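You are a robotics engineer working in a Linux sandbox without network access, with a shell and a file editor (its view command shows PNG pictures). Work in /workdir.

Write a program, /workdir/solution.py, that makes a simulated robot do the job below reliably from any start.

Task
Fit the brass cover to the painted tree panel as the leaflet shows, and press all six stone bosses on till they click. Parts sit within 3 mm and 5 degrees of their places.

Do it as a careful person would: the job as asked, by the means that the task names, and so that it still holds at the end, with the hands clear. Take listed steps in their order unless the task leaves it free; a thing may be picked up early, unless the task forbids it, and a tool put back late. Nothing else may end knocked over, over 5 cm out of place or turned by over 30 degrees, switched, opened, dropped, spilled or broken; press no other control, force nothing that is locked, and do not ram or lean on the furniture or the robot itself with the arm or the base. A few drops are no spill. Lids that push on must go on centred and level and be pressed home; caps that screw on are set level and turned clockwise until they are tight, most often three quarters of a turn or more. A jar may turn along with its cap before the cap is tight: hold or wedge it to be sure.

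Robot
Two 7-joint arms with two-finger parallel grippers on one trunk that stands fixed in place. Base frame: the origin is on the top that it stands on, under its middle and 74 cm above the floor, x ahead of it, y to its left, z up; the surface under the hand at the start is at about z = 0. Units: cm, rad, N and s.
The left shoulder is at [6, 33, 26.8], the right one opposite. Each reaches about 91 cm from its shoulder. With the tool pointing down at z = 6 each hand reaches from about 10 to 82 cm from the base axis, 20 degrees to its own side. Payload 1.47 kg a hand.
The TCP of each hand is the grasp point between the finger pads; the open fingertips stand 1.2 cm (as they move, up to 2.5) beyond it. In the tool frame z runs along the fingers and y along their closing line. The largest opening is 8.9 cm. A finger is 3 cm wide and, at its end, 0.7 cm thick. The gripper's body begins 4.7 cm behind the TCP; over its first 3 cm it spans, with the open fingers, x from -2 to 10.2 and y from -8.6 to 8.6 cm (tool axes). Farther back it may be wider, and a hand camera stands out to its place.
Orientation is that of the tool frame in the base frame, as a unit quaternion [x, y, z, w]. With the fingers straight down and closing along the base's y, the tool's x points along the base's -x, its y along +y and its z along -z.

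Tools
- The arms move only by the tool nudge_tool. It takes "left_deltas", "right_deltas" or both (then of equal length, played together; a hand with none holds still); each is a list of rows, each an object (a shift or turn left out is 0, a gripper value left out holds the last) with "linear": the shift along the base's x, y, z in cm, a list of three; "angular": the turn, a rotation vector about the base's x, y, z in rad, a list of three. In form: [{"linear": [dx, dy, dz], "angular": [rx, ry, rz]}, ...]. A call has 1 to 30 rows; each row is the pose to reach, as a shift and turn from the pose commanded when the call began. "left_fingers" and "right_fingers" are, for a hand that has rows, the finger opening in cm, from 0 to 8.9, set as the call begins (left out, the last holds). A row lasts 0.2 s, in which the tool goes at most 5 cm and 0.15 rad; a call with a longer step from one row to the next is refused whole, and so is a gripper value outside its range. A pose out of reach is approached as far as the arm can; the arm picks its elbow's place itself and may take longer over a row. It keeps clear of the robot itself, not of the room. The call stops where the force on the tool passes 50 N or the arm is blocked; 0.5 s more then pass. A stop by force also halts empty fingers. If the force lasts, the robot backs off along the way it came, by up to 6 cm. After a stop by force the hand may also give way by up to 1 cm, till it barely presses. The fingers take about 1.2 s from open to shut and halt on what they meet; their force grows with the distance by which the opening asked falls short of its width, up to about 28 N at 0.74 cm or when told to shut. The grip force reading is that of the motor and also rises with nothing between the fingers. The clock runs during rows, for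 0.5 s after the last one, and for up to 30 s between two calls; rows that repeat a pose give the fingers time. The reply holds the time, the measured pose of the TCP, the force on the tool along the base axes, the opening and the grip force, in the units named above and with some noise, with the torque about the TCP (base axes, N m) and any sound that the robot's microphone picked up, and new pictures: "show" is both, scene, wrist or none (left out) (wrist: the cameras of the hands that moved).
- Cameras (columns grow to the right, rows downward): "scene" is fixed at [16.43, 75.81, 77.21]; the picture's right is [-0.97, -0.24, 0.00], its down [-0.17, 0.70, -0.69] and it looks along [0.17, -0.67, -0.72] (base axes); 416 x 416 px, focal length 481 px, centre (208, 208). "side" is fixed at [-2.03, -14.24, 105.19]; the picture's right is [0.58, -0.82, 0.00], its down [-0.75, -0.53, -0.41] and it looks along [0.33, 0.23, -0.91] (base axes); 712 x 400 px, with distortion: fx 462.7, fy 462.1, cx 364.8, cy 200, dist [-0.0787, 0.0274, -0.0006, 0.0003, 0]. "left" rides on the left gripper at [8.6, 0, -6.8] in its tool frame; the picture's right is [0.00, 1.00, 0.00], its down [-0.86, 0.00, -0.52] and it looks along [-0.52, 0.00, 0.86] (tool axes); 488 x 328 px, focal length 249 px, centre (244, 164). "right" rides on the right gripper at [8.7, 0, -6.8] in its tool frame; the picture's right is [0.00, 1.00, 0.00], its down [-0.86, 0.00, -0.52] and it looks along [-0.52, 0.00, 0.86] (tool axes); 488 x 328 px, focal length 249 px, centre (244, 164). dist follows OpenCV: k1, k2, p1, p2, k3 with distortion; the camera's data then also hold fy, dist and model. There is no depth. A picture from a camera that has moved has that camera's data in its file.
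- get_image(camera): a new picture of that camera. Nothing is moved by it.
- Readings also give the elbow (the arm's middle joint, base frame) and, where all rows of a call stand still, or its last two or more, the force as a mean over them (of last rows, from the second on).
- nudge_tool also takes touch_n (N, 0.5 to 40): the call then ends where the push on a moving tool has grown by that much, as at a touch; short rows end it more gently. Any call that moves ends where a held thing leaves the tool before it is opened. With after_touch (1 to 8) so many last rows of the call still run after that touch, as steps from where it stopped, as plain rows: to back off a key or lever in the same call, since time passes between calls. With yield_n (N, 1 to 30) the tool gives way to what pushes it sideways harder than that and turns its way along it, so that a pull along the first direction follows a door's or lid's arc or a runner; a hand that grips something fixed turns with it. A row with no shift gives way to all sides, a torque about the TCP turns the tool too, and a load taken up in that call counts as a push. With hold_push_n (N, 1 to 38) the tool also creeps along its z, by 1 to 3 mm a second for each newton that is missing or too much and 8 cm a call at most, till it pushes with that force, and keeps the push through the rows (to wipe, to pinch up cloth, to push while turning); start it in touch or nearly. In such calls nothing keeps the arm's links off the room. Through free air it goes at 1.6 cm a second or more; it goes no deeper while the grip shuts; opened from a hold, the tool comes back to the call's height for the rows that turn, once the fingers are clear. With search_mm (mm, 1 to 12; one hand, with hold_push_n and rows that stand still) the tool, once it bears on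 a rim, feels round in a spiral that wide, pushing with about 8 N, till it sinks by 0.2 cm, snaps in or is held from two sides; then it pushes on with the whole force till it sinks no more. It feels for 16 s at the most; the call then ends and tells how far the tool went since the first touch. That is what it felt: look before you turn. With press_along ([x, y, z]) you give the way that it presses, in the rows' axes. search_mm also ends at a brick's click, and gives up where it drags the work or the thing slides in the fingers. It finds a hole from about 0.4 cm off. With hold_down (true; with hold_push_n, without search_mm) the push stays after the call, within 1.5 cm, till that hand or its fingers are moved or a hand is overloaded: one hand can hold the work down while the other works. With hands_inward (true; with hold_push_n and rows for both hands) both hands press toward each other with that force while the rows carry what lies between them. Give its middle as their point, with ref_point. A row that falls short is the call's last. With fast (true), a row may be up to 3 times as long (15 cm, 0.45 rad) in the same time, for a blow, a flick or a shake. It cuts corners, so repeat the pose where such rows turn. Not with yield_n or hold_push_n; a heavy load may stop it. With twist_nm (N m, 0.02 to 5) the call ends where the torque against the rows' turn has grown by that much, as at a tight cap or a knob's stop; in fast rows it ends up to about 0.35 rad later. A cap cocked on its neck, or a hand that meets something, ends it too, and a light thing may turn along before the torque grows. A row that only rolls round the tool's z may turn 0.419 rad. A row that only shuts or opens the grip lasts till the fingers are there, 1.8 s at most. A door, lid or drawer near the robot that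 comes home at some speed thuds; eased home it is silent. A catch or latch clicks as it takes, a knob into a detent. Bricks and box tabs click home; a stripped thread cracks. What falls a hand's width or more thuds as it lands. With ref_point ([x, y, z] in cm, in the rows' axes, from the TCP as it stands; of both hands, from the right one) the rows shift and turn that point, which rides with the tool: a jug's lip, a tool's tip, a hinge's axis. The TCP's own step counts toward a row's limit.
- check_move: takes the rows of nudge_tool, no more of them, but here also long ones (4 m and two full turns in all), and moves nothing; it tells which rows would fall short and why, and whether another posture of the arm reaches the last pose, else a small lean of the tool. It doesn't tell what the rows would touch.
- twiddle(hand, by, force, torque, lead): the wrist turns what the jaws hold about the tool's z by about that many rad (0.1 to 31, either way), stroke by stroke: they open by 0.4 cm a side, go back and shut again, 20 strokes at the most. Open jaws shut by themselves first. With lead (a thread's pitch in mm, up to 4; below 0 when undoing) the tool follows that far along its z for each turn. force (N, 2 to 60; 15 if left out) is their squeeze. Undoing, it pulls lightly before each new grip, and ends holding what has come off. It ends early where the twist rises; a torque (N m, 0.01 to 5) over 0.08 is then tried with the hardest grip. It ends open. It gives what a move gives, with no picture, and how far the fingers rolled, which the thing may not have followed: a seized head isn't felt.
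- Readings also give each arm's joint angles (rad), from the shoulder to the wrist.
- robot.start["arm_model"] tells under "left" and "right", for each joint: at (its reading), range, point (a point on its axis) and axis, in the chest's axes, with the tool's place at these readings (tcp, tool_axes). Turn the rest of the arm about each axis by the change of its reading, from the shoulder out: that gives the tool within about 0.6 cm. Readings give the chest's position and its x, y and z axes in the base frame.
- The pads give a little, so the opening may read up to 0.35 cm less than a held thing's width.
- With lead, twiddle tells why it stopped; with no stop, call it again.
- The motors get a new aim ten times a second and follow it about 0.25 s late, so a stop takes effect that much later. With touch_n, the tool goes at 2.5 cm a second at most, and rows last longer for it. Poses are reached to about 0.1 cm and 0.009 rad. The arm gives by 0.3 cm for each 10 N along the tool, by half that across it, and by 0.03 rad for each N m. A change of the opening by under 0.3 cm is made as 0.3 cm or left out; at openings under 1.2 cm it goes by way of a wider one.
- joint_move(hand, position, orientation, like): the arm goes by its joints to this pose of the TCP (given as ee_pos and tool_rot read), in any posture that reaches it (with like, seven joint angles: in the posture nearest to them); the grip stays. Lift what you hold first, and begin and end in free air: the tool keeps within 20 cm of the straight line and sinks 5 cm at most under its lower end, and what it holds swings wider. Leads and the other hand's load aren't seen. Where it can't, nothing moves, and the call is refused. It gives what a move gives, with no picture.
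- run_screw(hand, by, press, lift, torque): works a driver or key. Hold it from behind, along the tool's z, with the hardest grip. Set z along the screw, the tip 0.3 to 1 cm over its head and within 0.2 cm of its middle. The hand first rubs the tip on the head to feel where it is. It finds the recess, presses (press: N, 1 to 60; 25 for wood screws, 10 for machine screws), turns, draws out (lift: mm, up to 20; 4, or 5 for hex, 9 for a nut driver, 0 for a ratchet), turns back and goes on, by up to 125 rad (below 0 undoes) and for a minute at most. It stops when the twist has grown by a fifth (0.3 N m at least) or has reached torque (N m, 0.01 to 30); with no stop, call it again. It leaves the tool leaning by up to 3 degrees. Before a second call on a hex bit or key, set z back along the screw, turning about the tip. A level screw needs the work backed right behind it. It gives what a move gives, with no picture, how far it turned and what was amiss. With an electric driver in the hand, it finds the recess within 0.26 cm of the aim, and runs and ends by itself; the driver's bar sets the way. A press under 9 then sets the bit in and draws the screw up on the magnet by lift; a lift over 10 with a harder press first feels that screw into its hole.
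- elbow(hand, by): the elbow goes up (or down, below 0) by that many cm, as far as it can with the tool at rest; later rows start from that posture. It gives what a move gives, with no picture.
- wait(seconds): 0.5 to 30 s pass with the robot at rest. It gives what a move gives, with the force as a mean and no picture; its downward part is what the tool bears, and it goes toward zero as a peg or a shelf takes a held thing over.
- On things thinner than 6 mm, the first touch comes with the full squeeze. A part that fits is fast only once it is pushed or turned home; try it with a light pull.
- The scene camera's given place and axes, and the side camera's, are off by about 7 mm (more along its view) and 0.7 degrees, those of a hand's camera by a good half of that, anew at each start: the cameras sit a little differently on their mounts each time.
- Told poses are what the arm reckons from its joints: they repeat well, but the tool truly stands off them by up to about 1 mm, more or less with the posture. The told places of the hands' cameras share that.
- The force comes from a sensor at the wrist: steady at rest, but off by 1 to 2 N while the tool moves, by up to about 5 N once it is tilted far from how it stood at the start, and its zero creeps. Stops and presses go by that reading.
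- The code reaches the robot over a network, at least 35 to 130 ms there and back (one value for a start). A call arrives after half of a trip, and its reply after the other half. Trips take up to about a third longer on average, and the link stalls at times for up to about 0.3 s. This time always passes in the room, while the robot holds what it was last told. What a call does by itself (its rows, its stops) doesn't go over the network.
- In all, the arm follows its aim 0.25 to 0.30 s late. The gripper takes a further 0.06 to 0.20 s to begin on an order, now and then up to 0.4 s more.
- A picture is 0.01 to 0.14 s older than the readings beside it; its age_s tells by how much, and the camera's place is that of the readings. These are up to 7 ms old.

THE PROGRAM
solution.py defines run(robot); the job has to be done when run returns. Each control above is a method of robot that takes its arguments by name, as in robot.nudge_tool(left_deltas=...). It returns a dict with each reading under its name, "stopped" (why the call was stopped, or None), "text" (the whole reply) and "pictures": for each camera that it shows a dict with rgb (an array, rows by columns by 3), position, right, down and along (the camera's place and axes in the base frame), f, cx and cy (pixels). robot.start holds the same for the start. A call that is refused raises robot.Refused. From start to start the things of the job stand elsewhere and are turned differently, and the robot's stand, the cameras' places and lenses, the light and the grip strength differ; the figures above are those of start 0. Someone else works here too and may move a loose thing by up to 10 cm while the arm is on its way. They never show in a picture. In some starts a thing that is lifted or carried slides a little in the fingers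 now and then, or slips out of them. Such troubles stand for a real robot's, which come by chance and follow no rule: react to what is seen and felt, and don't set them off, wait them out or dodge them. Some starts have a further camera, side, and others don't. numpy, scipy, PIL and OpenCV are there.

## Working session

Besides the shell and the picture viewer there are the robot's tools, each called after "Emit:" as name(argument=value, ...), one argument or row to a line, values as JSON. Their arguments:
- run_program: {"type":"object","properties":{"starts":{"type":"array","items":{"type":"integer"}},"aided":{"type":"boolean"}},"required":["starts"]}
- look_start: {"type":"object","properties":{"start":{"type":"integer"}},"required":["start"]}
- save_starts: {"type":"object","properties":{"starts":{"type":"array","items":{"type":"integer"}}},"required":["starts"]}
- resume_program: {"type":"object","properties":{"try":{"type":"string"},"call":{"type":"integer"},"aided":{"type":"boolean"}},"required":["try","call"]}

Start 0 reads:
time: 0.0
left_ee_pos: [39.14, 36.31, 28.29]
left_tool_rot: [0.0, 1.0, 0.0, 0.0]
left_wrist_force: [0.0, 0.0, 0.0]
left_wrist_torque: [0.0, 0.0, 0.0]
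left_gripper_width: 8.88
left_grip_force: 0.1
left_joint angles: [-0.873, -0.628, 0.604, 2.334, 0.349, 1.36, 2.702]
left_elbow: [-0.5, 20.62, 52.98]
right_ee_pos: [39.02, -3.65, 30.94]
right_tool_rot: [0.0, 1.0, -0.001, -0.001]
right_wrist_force: [0.0, 0.0, 0.0]
right_wrist_torque: [0.0, 0.0, 0.0]
right_gripper_width: 8.88
right_grip_force: 0.2
right_joint angles: [0.646, -0.127, 0.075, 1.946, 0.01, 1.326, -2.424]
right_elbow: [6.89, -31.81, 56.52]
chest position: [0.01, 0.01, 26.79]
chest axes: [[1.0, 0.0004, 0.0], [-0.0004, 1.0, 0.0], [0.0, 0.0, 1.0]]
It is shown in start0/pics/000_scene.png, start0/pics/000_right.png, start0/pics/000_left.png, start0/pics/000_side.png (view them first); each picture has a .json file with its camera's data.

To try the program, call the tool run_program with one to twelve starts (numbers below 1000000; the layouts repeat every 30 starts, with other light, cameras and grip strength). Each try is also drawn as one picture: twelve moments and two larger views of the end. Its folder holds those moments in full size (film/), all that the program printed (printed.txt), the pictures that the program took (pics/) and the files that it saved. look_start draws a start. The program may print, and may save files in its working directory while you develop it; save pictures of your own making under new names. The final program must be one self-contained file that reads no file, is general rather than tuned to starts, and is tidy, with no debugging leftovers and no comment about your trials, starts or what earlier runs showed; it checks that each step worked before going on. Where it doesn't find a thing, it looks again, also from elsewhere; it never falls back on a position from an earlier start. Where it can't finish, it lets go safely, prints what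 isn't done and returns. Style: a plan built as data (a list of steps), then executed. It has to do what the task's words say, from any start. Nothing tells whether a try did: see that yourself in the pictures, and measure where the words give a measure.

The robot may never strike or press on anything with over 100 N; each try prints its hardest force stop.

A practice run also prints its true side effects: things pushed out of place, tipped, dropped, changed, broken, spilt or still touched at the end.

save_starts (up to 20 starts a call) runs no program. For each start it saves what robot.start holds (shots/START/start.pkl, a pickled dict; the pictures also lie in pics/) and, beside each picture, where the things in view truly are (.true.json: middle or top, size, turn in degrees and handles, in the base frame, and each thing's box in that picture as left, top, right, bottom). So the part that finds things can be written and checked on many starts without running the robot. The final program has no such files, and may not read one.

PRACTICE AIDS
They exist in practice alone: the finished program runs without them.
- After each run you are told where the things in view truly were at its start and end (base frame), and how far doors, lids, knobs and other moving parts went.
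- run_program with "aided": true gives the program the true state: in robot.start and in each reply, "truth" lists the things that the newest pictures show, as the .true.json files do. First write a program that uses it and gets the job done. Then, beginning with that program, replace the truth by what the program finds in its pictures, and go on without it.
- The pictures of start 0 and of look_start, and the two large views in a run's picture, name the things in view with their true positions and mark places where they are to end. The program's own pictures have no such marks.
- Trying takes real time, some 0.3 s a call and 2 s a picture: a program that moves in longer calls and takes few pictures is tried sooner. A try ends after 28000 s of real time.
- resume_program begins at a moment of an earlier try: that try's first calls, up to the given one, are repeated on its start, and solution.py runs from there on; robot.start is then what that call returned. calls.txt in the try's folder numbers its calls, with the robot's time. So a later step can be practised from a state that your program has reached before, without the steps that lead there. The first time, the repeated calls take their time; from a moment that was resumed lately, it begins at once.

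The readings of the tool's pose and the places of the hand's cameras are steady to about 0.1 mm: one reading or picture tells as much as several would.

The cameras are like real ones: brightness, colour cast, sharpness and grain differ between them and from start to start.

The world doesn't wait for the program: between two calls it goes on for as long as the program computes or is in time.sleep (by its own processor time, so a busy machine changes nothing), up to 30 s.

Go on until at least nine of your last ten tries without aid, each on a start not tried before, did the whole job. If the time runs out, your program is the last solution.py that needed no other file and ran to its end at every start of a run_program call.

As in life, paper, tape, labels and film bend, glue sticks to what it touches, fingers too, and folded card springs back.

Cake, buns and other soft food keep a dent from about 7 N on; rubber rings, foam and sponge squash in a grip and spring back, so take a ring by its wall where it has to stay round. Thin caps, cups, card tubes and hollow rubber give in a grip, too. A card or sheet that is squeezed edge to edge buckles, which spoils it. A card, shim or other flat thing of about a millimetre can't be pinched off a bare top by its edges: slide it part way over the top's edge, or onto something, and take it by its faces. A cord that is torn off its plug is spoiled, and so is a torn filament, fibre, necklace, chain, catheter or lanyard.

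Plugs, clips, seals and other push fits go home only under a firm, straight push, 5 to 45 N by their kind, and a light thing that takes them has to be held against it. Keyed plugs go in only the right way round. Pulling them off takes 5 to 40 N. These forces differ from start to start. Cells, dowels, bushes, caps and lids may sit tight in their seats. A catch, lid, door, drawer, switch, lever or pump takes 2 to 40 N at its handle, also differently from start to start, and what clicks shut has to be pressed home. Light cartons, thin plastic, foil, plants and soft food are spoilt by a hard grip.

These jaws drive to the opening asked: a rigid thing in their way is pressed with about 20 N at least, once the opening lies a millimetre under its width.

```bash
cd /workdir; ls -laR . | head -50; cat start0/pics/*.json
```

```text
.:
total 16
drwxr-xr-x  4 agent agent 4096 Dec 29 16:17 .
drwxr-xr-x 22 root  root  4096 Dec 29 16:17 ..
drwxr-xr-x  2 agent agent 4096 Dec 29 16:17 pics
drwxr-xr-x  3 agent agent 4096 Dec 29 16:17 start0

./pics:
total 8
drwxr-xr-x 2 agent agent 4096 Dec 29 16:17 .
drwxr-xr-x 4 agent agent 4096 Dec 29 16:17 ..

./start0:
total 12
drwxr-xr-x 3 agent agent 4096 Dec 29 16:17 .
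drwxr-xr-x 4 agent agent 4096 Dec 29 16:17 ..
drwxr-xr-x 2 agent agent 4096 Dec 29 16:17 pics

./start0/pics:
total 1180
drwxr-xr-x 2 agent agent   4096 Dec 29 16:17 .
drwxr-xr-x 3 agent agent   4096 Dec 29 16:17 ..
-rw-r--r-- 1 agent agent    189 Jan  1  1970 000_left.json
-rw-r--r-- 1 agent agent 245003 Jan  1  1970 000_left.png
-rw-r--r-- 1 agent agent    193 Jan  1  1970 000_right.json
-rw-r--r-- 1 agent agent 260478 Jan  1  1970 000_right.png
-rw-r--r-- 1 agent agent    196 Jan  1  1970 000_scene.json
-rw-r--r-- 1 agent agent 269443 Jan  1  1970 000_scene.png
-rw-r--r-- 1 agent agent    276 Jan  1  1970 000_side.json
-rw-r--r-- 1 agent agent 404948 Jan  1  1970 000_side.png
{"position": [30.5, 36.47, 35.04], "right": [-0.0007, 1.0, 0.0007], "down": [0.8559, 0.0002, 0.5172], "along": [0.5172, 0.001, -0.8559], "f": 248.6, "cx": 244.0, "cy": 164.0, "age_s": 0.05}{"position": [30.34, -3.58, 37.86], "right": [-0.0013, 1.0, -0.001], "down": [0.8567, 0.0016, 0.5159], "along": [0.5159, -0.0002, -0.8567], "f": 248.6, "cx": 244.0, "cy": 164.0, "age_s": 0.039}{"position": [16.43, 75.81, 77.21], "right": [-0.9709, -0.2395, 0.0], "down": [-0.1727, 0.7001, -0.6928], "along": [0.1659, -0.6727, -0.7211], "f": 481.3, "cx": 208.0, "cy": 208.0, "age_s": 0.038}{"position": [-2.03, -14.24, 105.19], "right": [0.5757, -0.8177, 0.0], "down": [-0.7466, -0.5257, -0.4077], "along": [0.3334, 0.2347, -0.9131], "f": 462.7, "cx": 364.8, "cy": 200.0, "fy": 462.1, "dist": [-0.0787, 0.0274, -0.0006, 0.0003, 0], "model": "radial", "age_s": 0.032}
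```

View /workdir/start0/pics/000_scene.png

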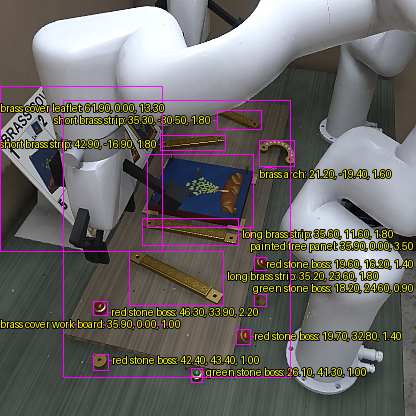

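View /workdir/start0/pics/000_right.png

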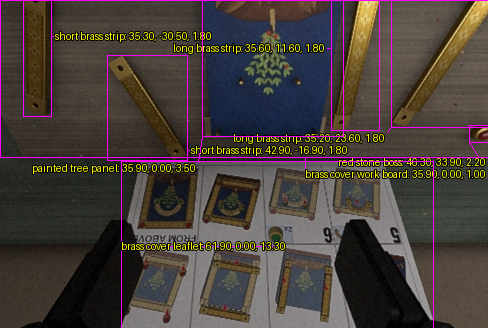

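View /workdir/start0/pics/000_left.png

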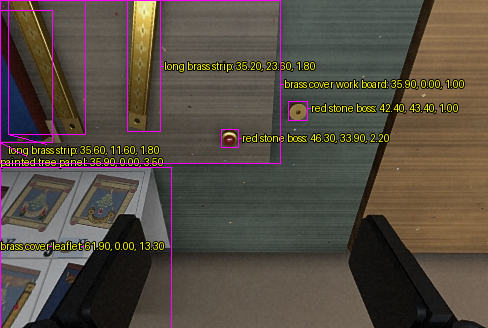

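View /workdir/start0/pics/000_side.png

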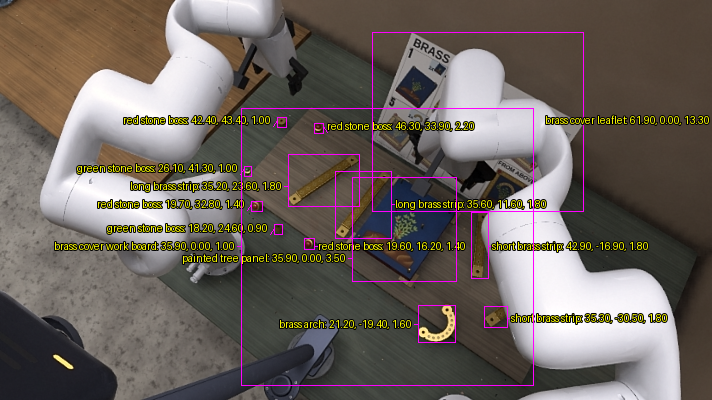

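Emit:
save_starts(
  starts=[0,1,2,3,4,5,6,7,8,9,10,11,12,13,14,15,16,17,18,19],
)

```text
shots/0: start.pkl, pics/000_scene.true.json, pics/000_right.true.json, pics/000_left.true.json, pics/000_side.true.json
shots/1: start.pkl, pics/000_scene.true.json, pics/000_right.true.json, pics/000_left.true.json, pics/000_side.true.json
shots/2: start.pkl, pics/000_scene.true.json, pics/000_right.true.json, pics/000_left.true.json, pics/000_side.true.json
shots/3: start.pkl, pics/000_scene.true.json, pics/000_right.true.json, pics/000_left.true.json, pics/000_side.true.json
shots/4: start.pkl, pics/000_scene.true.json, pics/000_right.true.json, pics/000_left.true.json, pics/000_side.true.json
shots/5: start.pkl, pics/000_scene.true.json, pics/000_right.true.json, pics/000_left.true.json, pics/000_side.true.json
shots/6: start.pkl, pics/000_scene.true.json, pics/000_right.true.json, pics/000_left.true.json, pics/000_side.true.json
shots/7: start.pkl, pics/000_scene.true.json, pics/000_right.true.json, pics/000_left.true.json, pics/000_side.true.json
shots/8: start.pkl, pics/000_scene.true.json, pics/000_right.true.json, pics/000_left.true.json, pics/000_side.true.json
shots/9: start.pkl, pics/000_scene.true.json, pics/000_right.true.json, pics/000_left.true.json, pics/000_side.true.json
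shots/10: start.pkl, pics/000_scene.true.json, pics/000_right.true.json, pics/000_left.true.json, pics/000_side.true.json
shots/11: start.pkl, pics/000_scene.true.json, pics/000_right.true.json, pics/000_left.true.json, pics/000_side.true.json
shots/12: start.pkl, pics/000_scene.true.json, pics/000_right.true.json, pics/000_left.true.json, pics/000_side.true.json
shots/13: start.pkl, pics/000_scene.true.json, pics/000_right.true.json, pics/000_left.true.json, pics/000_side.true.json
shots/14: start.pkl, pics/000_scene.true.json, pics/000_right.true.json, pics/000_left.true.json, pics/000_side.true.json
shots/15: start.pkl, pics/000_scene.true.json, pics/000_right.true.json, pics/000_left.true.json, pics/000_side.true.json
shots/16: start.pkl, pics/000_scene.true.json, pics/000_right.true.json, pics/000_left.true.json, pics/000_side.true.json
shots/17: start.pkl, pics/000_scene.true.json, pics/000_right.true.json, pics/000_left.true.json, pics/000_side.true.json
shots/18: start.pkl, pics/000_scene.true.json, pics/000_right.true.json, pics/000_left.true.json, pics/000_side.true.json
shots/19: start.pkl, pics/000_scene.true.json, pics/000_right.true.json, pics/000_left.true.json, pics/000_side.true.json
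```

```bash
cd /workdir; ls -R shots | head -40; ls pics | head -20; nproc; free -g; python3 -c "import cv2, numpy, scipy; print(cv2.__version__, numpy.__version__, scipy.__version__)"; pip list 2>/dev/null
```

```text
shots:
0
1
10
11
12
13
14
15
16
17
18
19
2
3
4
5
6
7
8
9

shots/0:
pics
start.pkl

shots/0/pics:
000_left.json
000_left.png
000_left.true.json
000_right.json
000_right.png
000_right.true.json
000_scene.json
000_scene.png
000_scene.true.json
000_side.json
000_side.png
000_side.true.json

2
               total        used        free      shared  buff/cache   available
Mem:               3           0           3           0           0           3
Swap:              0           0           0
4.12.0 2.3.5 1.16.1
```

Emit:
save_starts(
  starts=[20,21,22,23,24,25,26,27,28,29],
)

```text
shots/20: start.pkl, pics/000_scene.true.json, pics/000_right.true.json, pics/000_left.true.json, pics/000_side.true.json
shots/21: start.pkl, pics/000_scene.true.json, pics/000_right.true.json, pics/000_left.true.json, pics/000_side.true.json
shots/22: start.pkl, pics/000_scene.true.json, pics/000_right.true.json, pics/000_left.true.json, pics/000_side.true.json
shots/23: start.pkl, pics/000_scene.true.json, pics/000_right.true.json, pics/000_left.true.json, pics/000_side.true.json
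shots/24: start.pkl, pics/000_scene.true.json, pics/000_right.true.json, pics/000_left.true.json, pics/000_side.true.json
shots/25: start.pkl, pics/000_scene.true.json, pics/000_right.true.json, pics/000_left.true.json, pics/000_side.true.json
shots/26: start.pkl, pics/000_scene.true.json, pics/000_right.true.json, pics/000_left.true.json, pics/000_side.true.json
shots/27: start.pkl, pics/000_scene.true.json, pics/000_right.true.json, pics/000_left.true.json, pics/000_side.true.json
shots/28: start.pkl, pics/000_scene.true.json, pics/000_right.true.json, pics/000_left.true.json, pics/000_side.true.json
shots/29: start.pkl, pics/000_scene.true.json, pics/000_right.true.json, pics/000_left.true.json, pics/000_side.true.json
```

```bash
cd /workdir; cat shots/0/pics/000_side.true.json; echo; cat shots/0/pics/000_right.true.json; echo; python3 -c "
import pickle
d=pickle.load(open('shots/0/start.pkl','rb'))
for k,v in d.items():
    if k!='pictures': print(k, v)
for k,v in d['pictures'].items(): print(k, {a:(b if a!='rgb' else b.shape) for a,b in v.items()})
"; python3 --version; python3 -c "
import pkgutil
print([m.name for m in pkgutil.iter_modules() if 'site-packages' in str(m.module_finder) or 'dist-packages' in str(m.module_finder)])"; which gcc g++ cc
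```

```text
{"time_s": 0.0, "things": [{"name": "long brass strip", "centre": [35.6, 11.6, 1.8], "size": [20.2, 2.4, 1.2], "yaw": -180.0, "tilt": 0, "foot_top_z": [1.2, 2.4], "box": [335, 171, 391, 238]}, {"name": "long brass strip", "centre": [35.2, 23.6, 1.8], "size": [20.2, 2.4, 1.2], "yaw": 163.0, "tilt": 0, "foot_top_z": [1.2, 2.4], "box": [288, 154, 359, 206]}, {"name": "short brass strip", "centre": [42.9, -16.9, 1.8], "size": [16.2, 2.4, 1.2], "yaw": -156.0, "tilt": 0, "foot_top_z": [1.2, 2.4], "box": [471, 212, 488, 278]}, {"name": "short brass strip", "centre": [35.3, -30.5, 1.8], "size": [16.2, 2.4, 1.2], "yaw": -23.0, "tilt": 0, "foot_top_z": [1.2, 2.4], "box": [484, 306, 507, 327]}, {"name": "brass arch", "centre": [21.2, -19.4, 1.6], "size": [9.4, 5.4, 1.2], "yaw": 167.0, "tilt": 12, "foot_top_z": [-0.1, 3.4], "box": [418, 305, 455, 342]}, {"name": "red stone boss", "centre": [42.4, 43.4, 1.0], "size": [2.3, 2.3, 1.9], "yaw": -23.0, "tilt": 180, "foot_top_z": [0.0, 1.9], "box": [277, 117, 286, 127]}, {"name": "red stone boss", "centre": [19.6, 16.2, 1.4], "size": [2.3, 2.3, 1.9], "yaw": -136.0, "tilt": 36, "foot_top_z": [-0.3, 3.2], "box": [304, 238, 314, 249]}, {"name": "red stone boss", "centre": [19.7, 32.8, 1.4], "size": [2.3, 2.3, 1.9], "yaw": 155.0, "tilt": 41, "foot_top_z": [-0.2, 3.1], "box": [251, 201, 262, 211]}, {"name": "red stone boss", "centre": [46.3, 33.9, 2.2], "size": [2.3, 2.3, 1.9], "yaw": 117.0, "tilt": 0, "foot_top_z": [1.2, 3.1], "box": [314, 123, 323, 133]}, {"name": "green stone boss", "centre": [18.2, 24.6, 0.9], "size": [1.9, 1.9, 1.9], "yaw": 76.0, "tilt": 133, "foot_top_z": [-0.7, 2.4], "box": [274, 224, 282, 234]}, {"name": "green stone boss", "centre": [26.1, 41.3, 1.0], "size": [1.9, 1.9, 1.9], "yaw": 174.0, "tilt": 0, "foot_top_z":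 [0.0, 1.9], "box": [244, 166, 251, 176]}, {"name": "painted tree panel", "centre": [35.9, 0.0, 3.5], "size": [16.2, 20.2, 4.5], "yaw": -90.0, "tilt": 0, "foot_top_z": [1.2, 5.7], "box": [352, 177, 456, 281]}, {"name": "brass cover work board", "centre": [35.9, 0.0, 1.0], "size": [80.0, 30.0, 1.9], "yaw": -90.0, "tilt": 0, "foot_top_z": [0.0, 1.9], "box": [241, 108, 533, 385]}, {"name": "brass cover leaflet", "centre": [61.9, 0.0, 13.3], "size": [42.0, 19.3, 26.5], "yaw": -90.0, "tilt": 0, "foot_top_z": [0.0, 26.5], "box": [372, 32, 583, 211]}]}
{"time_s": 0.0, "things": [{"name": "long brass strip", "centre": [35.6, 11.6, 1.8], "size": [20.2, 2.4, 1.2], "yaw": -180.0, "tilt": 0, "foot_top_z": [1.2, 2.4], "box": [331, 0, 379, 130]}, {"name": "long brass strip", "centre": [35.2, 23.6, 1.8], "size": [20.2, 2.4, 1.2], "yaw": 163.0, "tilt": 0, "foot_top_z": [1.2, 2.4], "box": [391, 0, 488, 127]}, {"name": "short brass strip", "centre": [42.9, -16.9, 1.8], "size": [16.2, 2.4, 1.2], "yaw": -156.0, "tilt": 0, "foot_top_z": [1.2, 2.4], "box": [107, 55, 187, 160]}, {"name": "short brass strip", "centre": [35.3, -30.5, 1.8], "size": [16.2, 2.4, 1.2], "yaw": -23.0, "tilt": 0, "foot_top_z": [1.2, 2.4], "box": [23, 0, 51, 116]}, {"name": "brass arch", "centre": [21.2, -19.4, 1.6], "size": [9.4, 5.4, 1.2], "yaw": 167.0, "tilt": 12, "foot_top_z": [-0.1, 3.4]}, {"name": "red stone boss", "centre": [42.4, 43.4, 1.0], "size": [2.3, 2.3, 1.9], "yaw": -23.0, "tilt": 180, "foot_top_z": [0.0, 1.9]}, {"name": "red stone boss", "centre": [19.6, 16.2, 1.4], "size": [2.3, 2.3, 1.9], "yaw": -136.0, "tilt": 36, "foot_top_z": [-0.3, 3.2]}, {"name": "red stone boss", "centre": [19.7, 32.8, 1.4], "size": [2.3, 2.3, 1.9], "yaw": 155.0, "tilt": 41, "foot_top_z": [-0.2, 3.1]}, {"name": "red stone boss",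 "centre": [46.3, 33.9, 2.2], "size": [2.3, 2.3, 1.9], "yaw": 117.0, "tilt": 0, "foot_top_z": [1.2, 3.1], "box": [469, 125, 488, 142]}, {"name": "green stone boss", "centre": [18.2, 24.6, 0.9], "size": [1.9, 1.9, 1.9], "yaw": 76.0, "tilt": 133, "foot_top_z": [-0.7, 2.4]}, {"name": "green stone boss", "centre": [26.1, 41.3, 1.0], "size": [1.9, 1.9, 1.9], "yaw": 174.0, "tilt": 0, "foot_top_z": [0.0, 1.9]}, {"name": "painted tree panel", "centre": [35.9, 0.0, 3.5], "size": [16.2, 20.2, 4.5], "yaw": -90.0, "tilt": 0, "foot_top_z": [1.2, 5.7], "box": [202, 0, 343, 136]}, {"name": "brass cover work board", "centre": [35.9, 0.0, 1.0], "size": [80.0, 30.0, 1.9], "yaw": -90.0, "tilt": 0, "foot_top_z": [0.0, 1.9], "box": [0, 0, 488, 157]}, {"name": "brass cover leaflet", "centre": [61.9, 0.0, 13.3], "size": [42.0, 19.3, 26.5], "yaw": -90.0, "tilt": 0, "foot_top_z": [0.0, 26.5], "box": [121, 161, 433, 328]}]}
stopped None
text time: 0.0
left_ee_pos: [39.14, 36.31, 28.29]
left_tool_rot: [0.0, 1.0, 0.0, 0.0]
left_wrist_force: [0.0, 0.0, 0.0]
left_wrist_torque: [0.0, 0.0, 0.0]
left_gripper_width: 8.88
left_grip_force: 0.1
left_joint angles: [-0.873, -0.628, 0.604, 2.334, 0.349, 1.36, 2.702]
left_elbow: [-0.5, 20.62, 52.98]
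right_ee_pos: [39.02, -3.65, 30.94]
right_tool_rot: [0.0, 1.0, -0.001, -0.001]
right_wrist_force: [0.0, 0.0, 0.0]
right_wrist_torque: [0.0, 0.0, 0.0]
right_gripper_width: 8.88
right_grip_force: 0.2
right_joint angles: [0.646, -0.127, 0.075, 1.946, 0.01, 1.326, -2.424]
right_elbow: [6.89, -31.81, 56.52]
chest position: [0.01, 0.01, 26.79]
chest axes: [[1.0, 0.0004, 0.0], [-0.0004, 1.0, 0.0], [0.0, 0.0, 1.0]]
time 0.0
left_ee_pos [39.14, 36.31, 28.29]
left_tool_rot [0.0, 1.0, 0.0, 0.0]
left_wrist_force [0.0, 0.0, 0.0]
left_wrist_torque [0.0, 0.0, 0.0]
left_gripper_width 8.88
left_grip_force 0.1
left_joint angles [-0.873, -0.628, 0.604, 2.334, 0.349, 1.36, 2.702]
left_elbow [-0.5, 20.62, 52.98]
right_ee_pos [39.02, -3.65, 30.94]
right_tool_rot [0.0, 1.0, -0.001, -0.001]
right_wrist_force [0.0, 0.0, 0.0]
right_wrist_torque [0.0, 0.0, 0.0]
right_gripper_width 8.88
right_grip_force 0.2
right_joint angles [0.646, -0.127, 0.075, 1.946, 0.01, 1.326, -2.424]
right_elbow [6.89, -31.81, 56.52]
chest position [0.01, 0.01, 26.79]
chest axes [[1.0, 0.0004, 0.0], [-0.0004, 1.0, 0.0], [0.0, 0.0, 1.0]]
arm_model {'left': {'at': [-0.87319, -0.62849, 0.60476, 2.33438, 0.34854, 1.35961, 2.7016], 'range': [[-3.05433, 3.05433], [-2.02458, 2.05949], [-3.05433, 3.05433], [-0.05236, 3.15905], [-3.05433, 3.05433], [-1.65806, 3.10669], [-3.05433, 3.05433]], 'point': [[6.0, 33.0, 0.0], [6.0, 33.0, 0.0], [-5.07, 19.8, 23.7], [-0.53, 20.56, 26.24], [32.28, 33.07, 26.17], [32.28, 33.07, 26.17], [39.15, 36.3, 16.47]], 'axis': [[0.0, 0.0, -1.0], [-0.7664, 0.6424, 0.0], [0.3777, 0.4506, -0.8089], [-0.3351, 0.8809, 0.3343], [-0.8847, -0.4162, 0.2099], [-0.4256, 0.9049, 0.0004], [0.0005, -0.0002, 1.0]], 'slides': [False, False, False, False, False, False, False], 'tcp': [39.14, 36.3, 1.49], 'tool_axes': [[-1.0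, 0.0003, 0.0005], [0.0003, 1.0, 0.0002], [-0.0005, 0.0002, -1.0]]}, 'right': {'at': [0.64577, -0.12741, 0.07575, 1.94517, 0.0103, 1.32593, -2.42356], 'range': [[-3.05433, 3.05433], [-2.02458, 2.05949], [-3.05433, 3.05433], [-0.05236, 3.15905], [-3.05433, 3.05433], [-1.65806, 3.10669], [-3.05433, 3.05433]], 'point': [[6.0, -33.0, 0.0], [6.0, -33.0, 0.0], [3.03, -35.24, 29.07], [6.94, -31.8, 29.73], [33.31, -8.63, 28.86], [33.31, -8.63, 28.86], [39.01, -3.64, 19.14]], 'axis': [[0.0, 0.0, 1.0], [-0.6019, 0.7986, 0.0], [-0.1014, -0.0764, 0.9919], [-0.6601, 0.7512, -0.0096], [0.7299, 0.6382, -0.2449], [-0.6582, 0.7529, 0.0004], [-0.0021, -0.0014, -1.0]], 'slides': [False, False, False, False, False, False, False], 'tcp': [38.98, -3.66, 4.16], 'tool_axes': [[-1.0, -0.0003, 0.0021], [-0.0003, 1.0, -0.0014], [-0.0021, -0.0014, -1.0]]}}
scene {'position': array([16.43, 75.81, 77.21]), 'right': array([-0.9709, -0.2395,  0.    ]), 'down': array([-0.1727,  0.7001, -0.6928]), 'along': array([ 0.1659, -0.6727, -0.7211]), 'f': 481.3, 'cx': 208.0, 'cy': 208.0, 'age_s': 0.038, 'rgb': (416, 416, 3)}
right {'position': array([30.34, -3.58, 37.86]), 'right': array([-0.0013,  1.    , -0.001 ]), 'down': array([0.8567, 0.0016, 0.5159]), 'along': array([ 5.159e-01, -2.000e-04, -8.567e-01]), 'f': 248.6, 'cx': 244.0, 'cy': 164.0, 'age_s': 0.039, 'rgb': (328, 488, 3)}
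left {'position': array([30.5 , 36.47, 35.04]), 'right': array([-7.e-04,  1.e+00,  7.e-04]), 'down': array([8.559e-01, 2.000e-04, 5.172e-01]), 'along': array([ 0.5172,  0.001 , -0.8559]), 'f': 248.6, 'cx': 244.0, 'cy': 164.0, 'age_s': 0.05, 'rgb': (328, 488, 3)}
side {'position': array([ -2.03, -14.24, 105.19]), 'right': array([ 0.5757, -0.8177,  0.    ]), 'down': array([-0.7466, -0.5257, -0.4077]), 'along': array([ 0.3334,  0.2347, -0.9131]), 'f': 462.7, 'cx': 364.8, 'cy': 200.0, 'fy': 462.1, 'dist': array([-0.0787,  0.0274, -0.0006,  0.0003,  0.    ]), 'model': 'radial', 'age_s': 0.032, 'rgb': (400, 712, 3)}
Python 3.13.15
['OpenGL', 'PIL', 'absl', 'etils', 'fsspec', 'glfw', 'importlib_resources', 'mujoco', 'numpy', 'scipy', 'typing_extensions', 'zipp']which: no gcc in (/usr/local/sbin:/usr/local/bin:/usr/sbin:/usr/bin:/sbin:/bin)
which: no g++ in (/usr/local/sbin:/usr/local/bin:/usr/sbin:/usr/bin:/sbin:/bin)
which: no cc in (/usr/local/sbin:/usr/local/bin:/usr/sbin:/usr/bin:/sbin:/bin)
```

```bash
cd /workdir; cat > tr.py <<'E'
import json,glob,sys
def truth(s):
    d={}
    out=[]
    for f in sorted(glob.glob(f'shots/{s}/pics/*.true.json')):
        for t in json.load(open(f))['things']:
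            k=(t['name'],tuple(t['centre']))
            if k not in d: d[k]=t; out.append(t)
    return out
if __name__=='__main__':
  for s in sys.argv[1:]:
    print('==',s)
    for t in truth(s): print('  ',t['name'],t['centre'],t['size'],t['yaw'],t['tilt'],t['foot_top_z'], {k:v for k,v in t.items() if k not in('name','centre','size','yaw','tilt','foot_top_z','box')})
E
python3 tr.py 1 2 3 4 5 6 7 8 9; python3 - <<'E'
import pickle,cv2,numpy as np
for s in range(30):
    d=pickle.load(open(f'/workdir/shots/{s}/start.pkl','rb'))
    print(s,d['left_ee_pos'],d['right_ee_pos'],d['left_tool_rot'],d['right_tool_rot'],d['chest position'],{k:(v['rgb'].shape[:2],round(v['f'])) for k,v in d['pictures'].items()})
E
```

```text
== 1
   long brass strip [32.9, 12.0, 1.8] [20.2, 2.4, 1.2] 0.0 0 [1.2, 2.4] {}
   long brass strip [47.6, 34.6, 1.2] [20.2, 2.4, 1.2] -78.0 90 [0.0, 2.4] {}
   short brass strip [41.9, -29.5, 1.8] [16.2, 2.4, 1.2] -90.0 0 [1.2, 2.4] {}
   short brass strip [35.9, -29.5, 1.8] [16.2, 2.4, 1.2] -90.0 0 [1.2, 2.4] {}
   brass arch [17.6, -20.5, 1.8] [9.4, 5.4, 1.2] 142.0 0 [1.2, 2.4] {}
   red stone boss [20.6, 6.7, 2.2] [2.3, 2.3, 1.9] -68.0 0 [1.2, 3.1] {}
   red stone boss [22.4, 31.5, 2.2] [2.3, 2.3, 1.9] -44.0 0 [1.2, 3.1] {}
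   red stone boss [14.5, 16.1, 1.4] [2.3, 2.3, 1.9] 14.0 37 [-0.2, 3.1] {}
   red stone boss [28.7, 33.3, 2.2] [2.3, 2.3, 1.9] 17.0 0 [1.2, 3.1] {}
   green stone boss [40.4, 21.1, 2.2] [1.9, 1.9, 1.9] 165.0 0 [1.2, 3.1] {}
   green stone boss [12.8, 5.7, 0.9] [1.9, 1.9, 1.9] 43.0 133 [-0.7, 2.4] {}
   brass cover leaflet [56.9, -5.0, 13.3] [42.0, 19.3, 26.5] -90.0 0 [0.0, 26.5] {}
   painted tree panel [30.9, -5.0, 3.5] [16.2, 20.2, 4.5] -90.0 0 [1.2, 5.7] {}
   brass cover work board [30.9, -5.0, 1.0] [80.0, 30.0, 1.9] -90.0 0 [0.0, 1.9] {}
== 2
   long brass strip [37.9, 7.0, 1.8] [20.2, 2.4, 1.2] 0.0 0 [1.2, 2.4] {}
   long brass strip [19.6, 19.8, 1.4] [20.2, 2.4, 1.2] -98.0 18 [0.0, 2.8] {}
   short brass strip [46.6, -38.9, 1.8] [16.2, 2.4, 1.2] 98.0 0 [1.2, 2.4] {}
   short brass strip [38.0, -40.1, 1.8] [16.2, 2.4, 1.2] 98.0 0 [1.2, 2.4] {}
   brass arch [20.0, -14.0, 1.5] [9.4, 5.4, 1.2] 70.0 20 [-0.5, 3.5] {}
   red stone boss [52.2, 25.8, 1.0] [2.3, 2.3, 1.9] 94.0 0 [0.0, 1.9] {}
   red stone boss [26.5, 27.7, 2.2] [2.3, 2.3, 1.9] 94.0 0 [1.2, 3.1] {}
   red stone boss [33.6, 1.1, 2.2] [2.3, 2.3, 1.9] -41.0 0 [1.2, 3.1] {}
   red stone boss [21.6, -1.7, 2.2] [2.3, 2.3, 1.9] 47.0 0 [1.2, 3.1] {}
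   green stone boss [40.2, 26.7, 2.2] [1.9, 1.9, 1.9] 12.0 0 [1.2, 3.1] {}
   green stone boss [43.5, 22.5, 2.2] [1.9, 1.9, 1.9] 28.0 0 [1.2, 3.1] {}
   brass cover leaflet [62.2, -15.1, 13.3] [42.0, 19.3, 26.5] -90.0 0 [0.0, 26.5] {}
   painted tree panel [35.9, -10.0, 3.5] [16.2, 20.2, 4.5] -90.0 0 [1.2, 5.7] {}
   brass cover work board [35.9, -10.0, 1.0] [80.0, 30.0, 1.9] -90.0 0 [0.0, 1.9] {}
== 3
   long brass strip [37.9, 7.0, 1.8] [20.2, 2.4, 1.2] 0.0 0 [1.2, 2.4] {}
   long brass strip [37.9, 13.5, 1.8] [20.2, 2.4, 1.2] 0.0 0 [1.2, 2.4] {}
   short brass strip [52.0, -36.5, 1.6] [16.2, 2.4, 1.2] 160.0 10 [-0.4, 3.6] {}
   short brass strip [34.8, -32.7, 1.8] [16.2, 2.4, 1.2] 112.0 0 [1.2, 2.4] {}
   brass arch [23.9, -25.9, 1.8] [9.4, 5.4, 1.2] 164.0 0 [1.2, 2.4] {}
   red stone boss [25.0, 23.4, 2.2] [2.3, 2.3, 1.9] -99.0 0 [1.2, 3.1] {}
   red stone boss [42.5, 18.8, 2.2] [2.3, 2.3, 1.9] 7.0 0 [1.2, 3.1] {}
   red stone boss [39.2, 27.3, 2.2] [2.3, 2.3, 1.9] 33.0 0 [1.2, 3.1] {}
   red stone boss [45.0, 23.4, 2.2] [2.3, 2.3, 1.9] 64.0 0 [1.2, 3.1] {}
   green stone boss [31.4, 1.3, 2.2] [1.9, 1.9, 1.9] -138.0 0 [1.2, 3.1] {}
   green stone boss [49.6, 27.2, 2.2] [1.9, 1.9, 1.9] 11.0 0 [1.2, 3.1] {}
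   painted tree panel [35.9, -10.0, 3.5] [16.2, 20.2, 4.5] -90.0 0 [1.2, 5.7] {}
   brass cover work board [35.9, -10.0, 1.0] [80.0, 30.0, 1.9] -90.0 0 [0.0, 1.9] {}
   brass cover leaflet [61.9, -10.0, 13.3] [42.0, 19.3, 26.5] -90.0 0 [0.0, 26.5] {}
== 4
   long brass strip [37.9, 17.0, 1.8] [20.2, 2.4, 1.2] 0.0 0 [1.2, 2.4] {}
   long brass strip [48.0, 24.1, 1.8] [20.2, 2.4, 1.2] 2.0 0 [1.2, 2.4] {}
   short brass strip [45.5, -20.4, 1.8] [16.2, 2.4, 1.2] -93.0 0 [1.2, 2.4] {}
   short brass strip [39.2, -23.0, 1.8] [16.2, 2.4, 1.2] 89.0 0 [1.2, 2.4] {}
   brass arch [26.1, -26.5, 1.8] [9.4, 5.4, 1.2] 104.0 0 [1.2, 2.4] {}
   red stone boss [37.0, 39.9, 2.2] [2.3, 2.3, 1.9] 51.0 0 [1.2, 3.1] {}
   red stone boss [23.0, 16.6, 2.2] [2.3, 2.3, 1.9] -47.0 0 [1.2, 3.1] {}
   red stone boss [45.5, 43.2, 1.0] [2.3, 2.3, 1.9] 24.0 144 [-0.6, 2.5] {}
   red stone boss [29.8, 21.2, 2.2] [2.3, 2.3, 1.9] -15.0 0 [1.2, 3.1] {}
   green stone boss [22.9, 31.5, 2.2] [1.9, 1.9, 1.9] -4.0 0 [1.2, 3.1] {}
   green stone boss [29.1, 37.3, 2.2] [1.9, 1.9, 1.9] -151.0 0 [1.2, 3.1] {}
   painted tree panel [35.9, 0.0, 3.5] [16.2, 20.2, 4.5] -90.0 0 [1.2, 5.7] {}
   brass cover work board [35.9, 0.0, 1.0] [80.0, 30.0, 1.9] -90.0 0 [0.0, 1.9] {}
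   brass cover leaflet [61.9, 0.0, 13.3] [42.0, 19.3, 26.5] -90.0 0 [0.0, 26.5] {}
== 5
   long brass strip [50.3, 9.1, 1.8] [20.2, 2.4, 1.2] -177.0 0 [1.2, 2.4] {}
   long brass strip [25.7, 8.9, 1.8] [20.2, 2.4, 1.2] 7.0 0 [1.2, 2.4] {}
   short brass strip [42.2, -28.8, 1.8] [16.2, 2.4, 1.2] 173.0 0 [1.2, 2.4] {}
   short brass strip [39.1, -43.3, 1.8] [16.2, 2.4, 1.2] -74.0 0 [1.2, 2.4] {}
   brass arch [24.7, -41.7, 1.8] [9.4, 5.4, 1.2] 104.0 0 [1.2, 2.4] {}
   red stone boss [25.7, -4.1, 2.2] [2.3, 2.3, 1.9] -13.0 0 [1.2, 3.1] {}
   red stone boss [33.9, 19.6, 2.2] [2.3, 2.3, 1.9] 167.0 0 [1.2, 3.1] {}
   red stone boss [25.9, 19.7, 2.2] [2.3, 2.3, 1.9] 25.0 0 [1.2, 3.1] {}
   red stone boss [42.9, 22.9, 2.2] [2.3, 2.3, 1.9] 61.0 0 [1.2, 3.1] {}
   green stone boss [26.5, 26.5, 1.0] [1.9, 1.9, 1.9] 10.0 0 [0.0, 1.9] {}
   green stone boss [32.7, 26.4, 0.9] [1.9, 1.9, 1.9] -9.0 90 [-0.1, 2.0] {}
   painted tree panel [35.9, -15.0, 3.5] [16.2, 20.2, 4.5] -90.0 0 [1.2, 5.7] {}
   brass cover leaflet [61.9, -15.0, 13.3] [42.0, 19.3, 26.5] -90.0 0 [0.0, 26.5] {}
   brass cover work board [35.9, -15.0, 1.0] [80.0, 30.0, 1.9] -90.0 0 [0.0, 1.9] {}
== 6
   long brass strip [25.0, 30.2, 1.8] [20.2, 2.4, 1.2] 83.0 7 [0.0, 3.6] {}
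   long brass strip [35.6, 29.6, 1.8] [20.2, 2.4, 1.2] -87.0 0 [1.2, 2.4] {}
   short brass strip [22.7, -36.6, 1.8] [16.2, 2.4, 1.2] -166.0 0 [1.2, 2.4] {}
   short brass strip [44.1, -30.0, 1.8] [16.2, 2.4, 1.2] 94.0 0 [1.2, 2.4] {}
   brass arch [31.9, -27.9, 1.8] [9.4, 5.4, 1.2] 4.0 0 [1.2, 2.4] {}
   red stone boss [45.7, 29.8, 2.2] [2.3, 2.3, 1.9] -153.0 0 [1.2, 3.1] {}
   red stone boss [49.4, -5.4, 2.2] [2.3, 2.3, 1.9] 176.0 0 [1.2, 3.1] {}
   red stone boss [30.1, 19.9, 2.2] [2.3, 2.3, 1.9] 165.0 0 [1.2, 3.1] {}
   red stone boss [22.1, -4.0, 2.2] [2.3, 2.3, 1.9] -30.0 0 [1.2, 3.1] {}
   green stone boss [45.0, 25.0, 2.2] [1.9, 1.9, 1.9] 82.0 0 [1.2, 3.1] {}
   green stone boss [32.6, 5.3, 2.2] [1.9, 1.9, 1.9] 111.0 0 [1.2, 3.1] {}
   painted tree panel [35.9, -10.0, 3.5] [16.2, 20.2, 4.5] -90.0 0 [1.2, 5.7] {}
   brass cover work board [35.9, -10.0, 1.0] [80.0, 30.0, 1.9] -90.0 0 [0.0, 1.9] {}
   brass cover leaflet [61.9, -10.0, 13.3] [42.0, 19.3, 26.5] -90.0 0 [0.0, 26.5] {}
== 7
   long brass strip [42.3, 41.7, 0.6] [20.2, 2.4, 1.2] 178.0 0 [0.0, 1.2] {}
   long brass strip [31.9, 25.9, 1.8] [20.2, 2.4, 1.2] 84.0 0 [1.2, 2.4] {}
   short brass strip [30.8, -18.6, 1.8] [16.2, 2.4, 1.2] -98.0 0 [1.2, 2.4] {}
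   short brass strip [35.9, -24.5, 1.8] [16.2, 2.4, 1.2] -90.0 0 [1.2, 2.4] {}
   brass arch [19.0, -26.5, 1.8] [9.4, 5.4, 1.2] 103.0 0 [1.2, 2.4] {}
   red stone boss [23.4, 13.3, 2.2] [2.3, 2.3, 1.9] 7.0 0 [1.2, 3.1] {}
   red stone boss [42.9, 34.7, 2.2] [2.3, 2.3, 1.9] -1.0 0 [1.2, 3.1] {}
   red stone boss [26.8, 41.3, 1.4] [2.3, 2.3, 1.9] 66.0 39 [-0.2, 3.1] {}
   red stone boss [37.4, 24.5, 2.2] [2.3, 2.3, 1.9] 102.0 0 [1.2, 3.1] {}
   green stone boss [16.3, 19.5, 2.2] [1.9, 1.9, 1.9] -71.0 0 [1.2, 3.1] {}
   green stone boss [20.3, 39.4, 2.2] [1.9, 1.9, 1.9] 97.0 0 [1.2, 3.1] {}
   brass cover leaflet [56.9, 0.0, 13.3] [42.0, 19.3, 26.5] -90.0 0 [0.0, 26.5] {}
   painted tree panel [30.9, 0.0, 3.5] [16.2, 20.2, 4.5] -90.0 0 [1.2, 5.7] {}
   brass cover work board [30.9, 0.0, 1.0] [80.0, 30.0, 1.9] -90.0 0 [0.0, 1.9] {}
== 8
   long brass strip [37.9, 17.0, 1.8] [20.2, 2.4, 1.2] 0.0 0 [1.2, 2.4] {}
   long brass strip [28.7, 23.2, 1.8] [20.2, 2.4, 1.2] 5.0 0 [1.2, 2.4] {}
   short brass strip [48.1, -30.4, 1.8] [16.2, 2.4, 1.2] 85.0 0 [1.2, 2.4] {}
   short brass strip [37.9, -18.7, 1.8] [16.2, 2.4, 1.2] 111.0 0 [1.2, 2.4] {}
   brass arch [37.6, -33.7, 1.8] [9.4, 5.4, 1.2] 156.0 0 [1.2, 2.4] {}
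   red stone boss [48.9, 33.1, 2.2] [2.3, 2.3, 1.9] -113.0 0 [1.2, 3.1] {}
   red stone boss [38.7, 29.3, 2.2] [2.3, 2.3, 1.9] -54.0 0 [1.2, 3.1] {}
   red stone boss [50.5, 43.0, 1.0] [2.3, 2.3, 1.9] -45.0 144 [-0.8, 2.7] {}
   red stone boss [30.9, 38.8, 2.2] [2.3, 2.3, 1.9] -172.0 0 [1.2, 3.1] {}
   green stone boss [42.0, 33.7, 2.2] [1.9, 1.9, 1.9] -15.0 0 [1.2, 3.1] {}
   green stone boss [49.3, 27.2, 2.2] [1.9, 1.9, 1.9] -10.0 0 [1.2, 3.1] {}
   brass cover leaflet [62.1, 0.0, 13.3] [42.0, 19.3, 26.5] -90.0 0 [0.0, 26.5] {}
   painted tree panel [35.9, 0.0, 3.5] [16.2, 20.2, 4.5] -90.0 0 [1.2, 5.7] {}
   brass cover work board [35.9, 0.0, 1.0] [80.0, 30.0, 1.9] -90.0 0 [0.0, 1.9] {}
== 9
   long brass strip [26.0, 13.9, 1.8] [20.2, 2.4, 1.2] 21.0 0 [1.2, 2.4] {}
   long brass strip [21.3, -2.5, 1.8] [20.2, 2.4, 1.2] 85.0 0 [1.2, 2.4] {}
   short brass strip [25.3, -33.5, 1.8] [16.2, 2.4, 1.2] -176.0 0 [1.2, 2.4] {}
   short brass strip [43.2, -33.4, 1.8] [16.2, 2.4, 1.2] 95.0 0 [1.2, 2.4] {}
   brass arch [24.2, -21.0, 1.8] [9.4, 5.4, 1.2] -130.0 0 [1.2, 2.4] {}
   red stone boss [46.8, 23.1, 2.2] [2.3, 2.3, 1.9] 107.0 0 [1.2, 3.1] {}
   red stone boss [40.0, 7.7, 2.2] [2.3, 2.3, 1.9] -94.0 0 [1.2, 3.1] {}
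   red stone boss [54.1, 31.0, 1.0] [2.3, 2.3, 1.9] -135.0 144 [-0.7, 2.6] {}
   red stone boss [42.2, 18.8, 2.2] [2.3, 2.3, 1.9] 107.0 0 [1.2, 3.1] {}
   green stone boss [47.4, 18.9, 2.2] [1.9, 1.9, 1.9] 0.0 0 [1.2, 3.1] {}
   green stone boss [21.1, 26.7, 2.2] [1.9, 1.9, 1.9] 127.0 0 [1.2, 3.1] {}
   painted tree panel [35.9, -5.0, 3.5] [16.2, 20.2, 4.5] -90.0 0 [1.2, 5.7] {}
   brass cover work board [35.9, -5.0, 1.0] [80.0, 30.0, 1.9] -90.0 0 [0.0, 1.9] {}
   brass cover leaflet [61.9, -5.0, 13.3] [42.0, 19.3, 26.5] -90.0 0 [0.0, 26.5] {}
0 [39.14, 36.31, 28.29] [39.02, -3.65, 30.94] [0.0, 1.0, 0.0, 0.0] [0.0, 1.0, -0.001, -0.001] [0.01, 0.01, 26.79] {'scene': ((416, 416), 481), 'right': ((328, 488), 249), 'left': ((328, 488), 249), 'side': ((400, 712), 463)}
1 [39.4, 24.3, 31.02] [44.3, -13.28, 29.0] [0.0, 1.0, 0.0, 0.0] [-0.001, 1.0, 0.0, 0.001] [0.01, 0.01, 26.81] {'scene': ((416, 416), 572), 'right': ((328, 488), 249), 'left': ((328, 488), 249), 'side': ((400, 712), 501)}
2 [37.55, 11.13, 34.96] [45.99, -17.39, 25.91] [0.0, 1.0, 0.0, 0.0] [0.0, 1.0, 0.0, 0.001] [0.01, -0.0, 26.81] {'scene': ((416, 416), 431), 'right': ((328, 488), 249), 'left': ((328, 488), 249), 'side': ((400, 712), 496)}
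3 [42.75, 17.77, 26.87] [36.17, -14.84, 34.34] [-0.001, 1.0, 0.0, 0.0] [-0.003, 1.0, 0.0, 0.0] [0.0, -0.01, 26.81] {'scene': ((416, 416), 156), 'right': ((328, 488), 249), 'left': ((328, 488), 249), 'side': ((400, 712), 501)}
4 [38.1, 26.2, 33.15] [38.82, -4.86, 29.78] [0.0, 1.0, 0.002, 0.002] [0.0, 1.0, 0.0, 0.0] [0.01, 0.0, 26.8] {'scene': ((416, 416), 473), 'right': ((328, 488), 249), 'left': ((328, 488), 249), 'side': ((400, 712), 501)}
5 [43.33, 16.37, 29.16] [43.6, -15.43, 25.54] [0.0, 1.0, 0.0, 0.0] [0.0, 1.0, 0.002, -0.001] [-0.01, -0.01, 26.79] {'scene': ((416, 416), 172), 'right': ((328, 488), 249), 'left': ((328, 488), 249), 'side': ((400, 712), 495)}
6 [38.43, 7.53, 32.38] [36.67, -28.17, 35.38] [0.0, 1.0, 0.0, 0.0] [-0.001, 1.0, 0.001, 0.001] [-0.0, -0.0, 26.8] {'scene': ((416, 416), 426), 'right': ((328, 488), 249), 'left': ((328, 488), 249), 'side': ((400, 712), 501)}
7 [47.49, 44.32, 26.3] [46.07, -4.44, 27.26] [-0.001, 1.0, 0.0, 0.0] [0.0, 1.0, 0.0, 0.0] [0.0, 0.01, 26.81] {'scene': ((416, 416), 572), 'right': ((328, 488), 249), 'left': ((328, 488), 249), 'side': ((400, 712), 437)}
8 [51.17, 40.54, 26.64] [50.64, -7.85, 35.53] [0.0, 1.0, -0.001, 0.001] [-0.001, 1.0, 0.001, 0.001] [-0.01, 0.01, 26.79] {'scene': ((416, 416), 563), 'right': ((328, 488), 249), 'left': ((328, 488), 249), 'side': ((400, 712), 501)}
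9 [39.92, 23.56, 28.41] [37.05, -12.69, 33.78] [-0.003, 1.0, 0.0, 0.0] [-0.001, 1.0, 0.0, 0.001] [0.01, -0.0, 26.8] {'scene': ((416, 416), 452), 'right': ((328, 488), 249), 'left': ((328, 488), 249), 'side': ((400, 712), 501)}
10 [43.8, 14.97, 29.88] [42.67, -17.92, 26.5] [-0.001, 1.0, 0.0, 0.0] [-0.001, 1.0, 0.001, 0.0] [-0.01, -0.01, 26.8] {'scene': ((416, 416), 184), 'right': ((328, 488), 249), 'left': ((328, 488), 249), 'side': ((400, 712), 460)}
11 [37.12, 12.54, 33.81] [37.06, -27.71, 34.78] [0.0, 1.0, 0.001, 0.001] [0.0, 1.0, 0.0, 0.0] [-0.0, -0.0, 26.79] {'scene': ((416, 416), 478), 'right': ((328, 488), 249), 'left': ((328, 488), 249), 'side': ((400, 712), 501)}
12 [39.84, 23.59, 32.36] [36.77, -13.46, 35.0] [0.001, 1.0, -0.003, 0.0] [-0.002, 1.0, -0.001, 0.001] [-0.02, 0.0, 26.8] {'scene': ((416, 416), 213), 'right': ((328, 488), 249), 'left': ((328, 488), 249), 'side': ((400, 712), 490)}
13 [33.77, 19.91, 36.19] [45.67, -7.51, 26.96] [-0.001, 1.0, 0.0, 0.0] [0.0, 1.0, 0.0, 0.0] [-0.01, 0.0, 26.79] {'scene': ((416, 416), 572), 'right': ((328, 488), 249), 'left': ((328, 488), 249), 'side': ((400, 712), 501)}
14 [44.52, 12.86, 27.55] [41.75, -20.01, 29.64] [-0.001, 1.0, 0.0, 0.001] [0.0, 1.0, 0.0, 0.0] [-0.01, -0.02, 26.79] {'scene': ((416, 416), 172), 'right': ((328, 488), 249), 'left': ((328, 488), 249), 'side': ((400, 712), 470)}
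15 [37.92, 26.58, 32.02] [43.77, -15.05, 25.77] [-0.001, 1.0, 0.0, 0.001] [-0.001, 1.0, 0.0, 0.0] [0.0, -0.01, 26.81] {'scene': ((416, 416), 565), 'right': ((328, 488), 249), 'left': ((328, 488), 249), 'side': ((400, 712), 501)}
16 [36.0, 15.41, 34.88] [45.16, -10.15, 25.6] [0.0, 1.0, 0.0, 0.0] [-0.001, 1.0, -0.001, 0.001] [0.01, 0.01, 26.79] {'scene': ((416, 416), 448), 'right': ((328, 488), 249), 'left': ((328, 488), 249), 'side': ((400, 712), 479)}
17 [39.05, 46.06, 33.93] [46.28, -0.97, 27.76] [0.0, 1.0, 0.0, 0.0] [0.0, 1.0, -0.001, 0.0] [0.01, -0.01, 26.81] {'scene': ((416, 416), 536), 'right': ((328, 488), 249), 'left': ((328, 488), 249), 'side': ((400, 712), 466)}
18 [42.82, 25.84, 31.66] [37.53, -11.15, 35.96] [0.0, 1.0, 0.0, 0.0] [-0.002, 1.0, 0.0, 0.001] [-0.01, -0.0, 26.79] {'scene': ((416, 416), 454), 'right': ((328, 488), 249), 'left': ((328, 488), 249), 'side': ((400, 712), 501)}
19 [37.99, 26.41, 33.59] [38.88, -5.08, 34.8] [0.0, 1.0, 0.0, 0.0] [0.0, 1.0, 0.0, 0.001] [0.0, 0.01, 26.8] {'scene': ((416, 416), 572), 'right': ((328, 488), 249), 'left': ((328, 488), 249), 'side': ((400, 712), 492)}
20 [32.64, 21.64, 36.48] [37.8, -10.28, 32.86] [0.001, 1.0, -0.001, -0.001] [-0.001, 1.0, 0.0, 0.0] [-0.01, -0.01, 26.8] {'scene': ((416, 416), 572), 'right': ((328, 488), 249), 'left': ((328, 488), 249), 'side': ((400, 712), 485)}
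21 [41.96, 19.47, 30.01] [44.39, -13.1, 25.85] [0.001, 1.0, 0.0, 0.001] [0.0, 1.0, 0.0, 0.0] [0.02, 0.02, 26.78] {'scene': ((416, 416), 572), 'right': ((328, 488), 249), 'left': ((328, 488), 249), 'side': ((400, 712), 447)}
22 [38.1, 26.18, 33.68] [44.7, -12.13, 28.47] [0.0, 1.0, 0.002, 0.0] [-0.001, 1.0, 0.0, 0.001] [0.01, -0.0, 26.81] {'scene': ((416, 416), 501), 'right': ((328, 488), 249), 'left': ((328, 488), 249), 'side': ((400, 712), 501)}
23 [41.58, 33.54, 29.64] [38.8, -6.04, 28.28] [-0.002, 1.0, 0.0, 0.001] [0.001, 1.0, -0.001, 0.001] [-0.01, 0.02, 26.81] {'scene': ((416, 416), 525), 'right': ((328, 488), 249), 'left': ((328, 488), 249), 'side': ((400, 712), 501)}
24 [38.76, 5.83, 32.21] [38.39, -25.9, 32.04] [0.0, 1.0, -0.001, 0.001] [-0.003, 1.0, -0.001, 0.001] [0.01, 0.0, 26.8] {'scene': ((416, 416), 407), 'right': ((328, 488), 249), 'left': ((328, 488), 249), 'side': ((400, 712), 501)}
25 [45.15, 27.57, 30.37] [36.53, -14.25, 33.09] [-0.001, 1.0, 0.0, 0.0] [0.001, 1.0, 0.0, -0.001] [-0.01, 0.0, 26.79] {'scene': ((416, 416), 411), 'right': ((328, 488), 249), 'left': ((328, 488), 249), 'side': ((400, 712), 501)}
26 [41.77, 19.95, 25.79] [35.21, -17.16, 33.12] [0.001, 1.0, 0.0, 0.0] [0.0, 1.0, 0.0, 0.0] [-0.01, -0.02, 26.79] {'scene': ((416, 416), 489), 'right': ((328, 488), 249), 'left': ((328, 488), 249), 'side': ((400, 712), 501)}
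27 [36.27, 14.7, 32.68] [36.54, -14.05, 34.38] [-0.001, 1.0, 0.0, 0.0] [0.0, 1.0, -0.001, -0.001] [0.01, -0.0, 26.79] {'scene': ((416, 416), 185), 'right': ((328, 488), 249), 'left': ((328, 488), 249), 'side': ((400, 712), 489)}
28 [43.93, 23.04, 30.84] [36.9, -13.16, 34.3] [-0.001, 1.0, 0.0, 0.0] [-0.001, 1.0, 0.0, 0.0] [-0.0, -0.01, 26.8] {'scene': ((416, 416), 572), 'right': ((328, 488), 249), 'left': ((328, 488), 249), 'side': ((400, 712), 501)}
29 [39.55, 24.16, 28.1] [44.35, -13.27, 27.71] [-0.002, 1.0, 0.001, 0.0] [0.0, 1.0, 0.0, 0.0] [-0.0, 0.0, 26.82] {'scene': ((416, 416), 442), 'right': ((328, 488), 249), 'left': ((328, 488), 249), 'side': ((400, 712), 501)}
```

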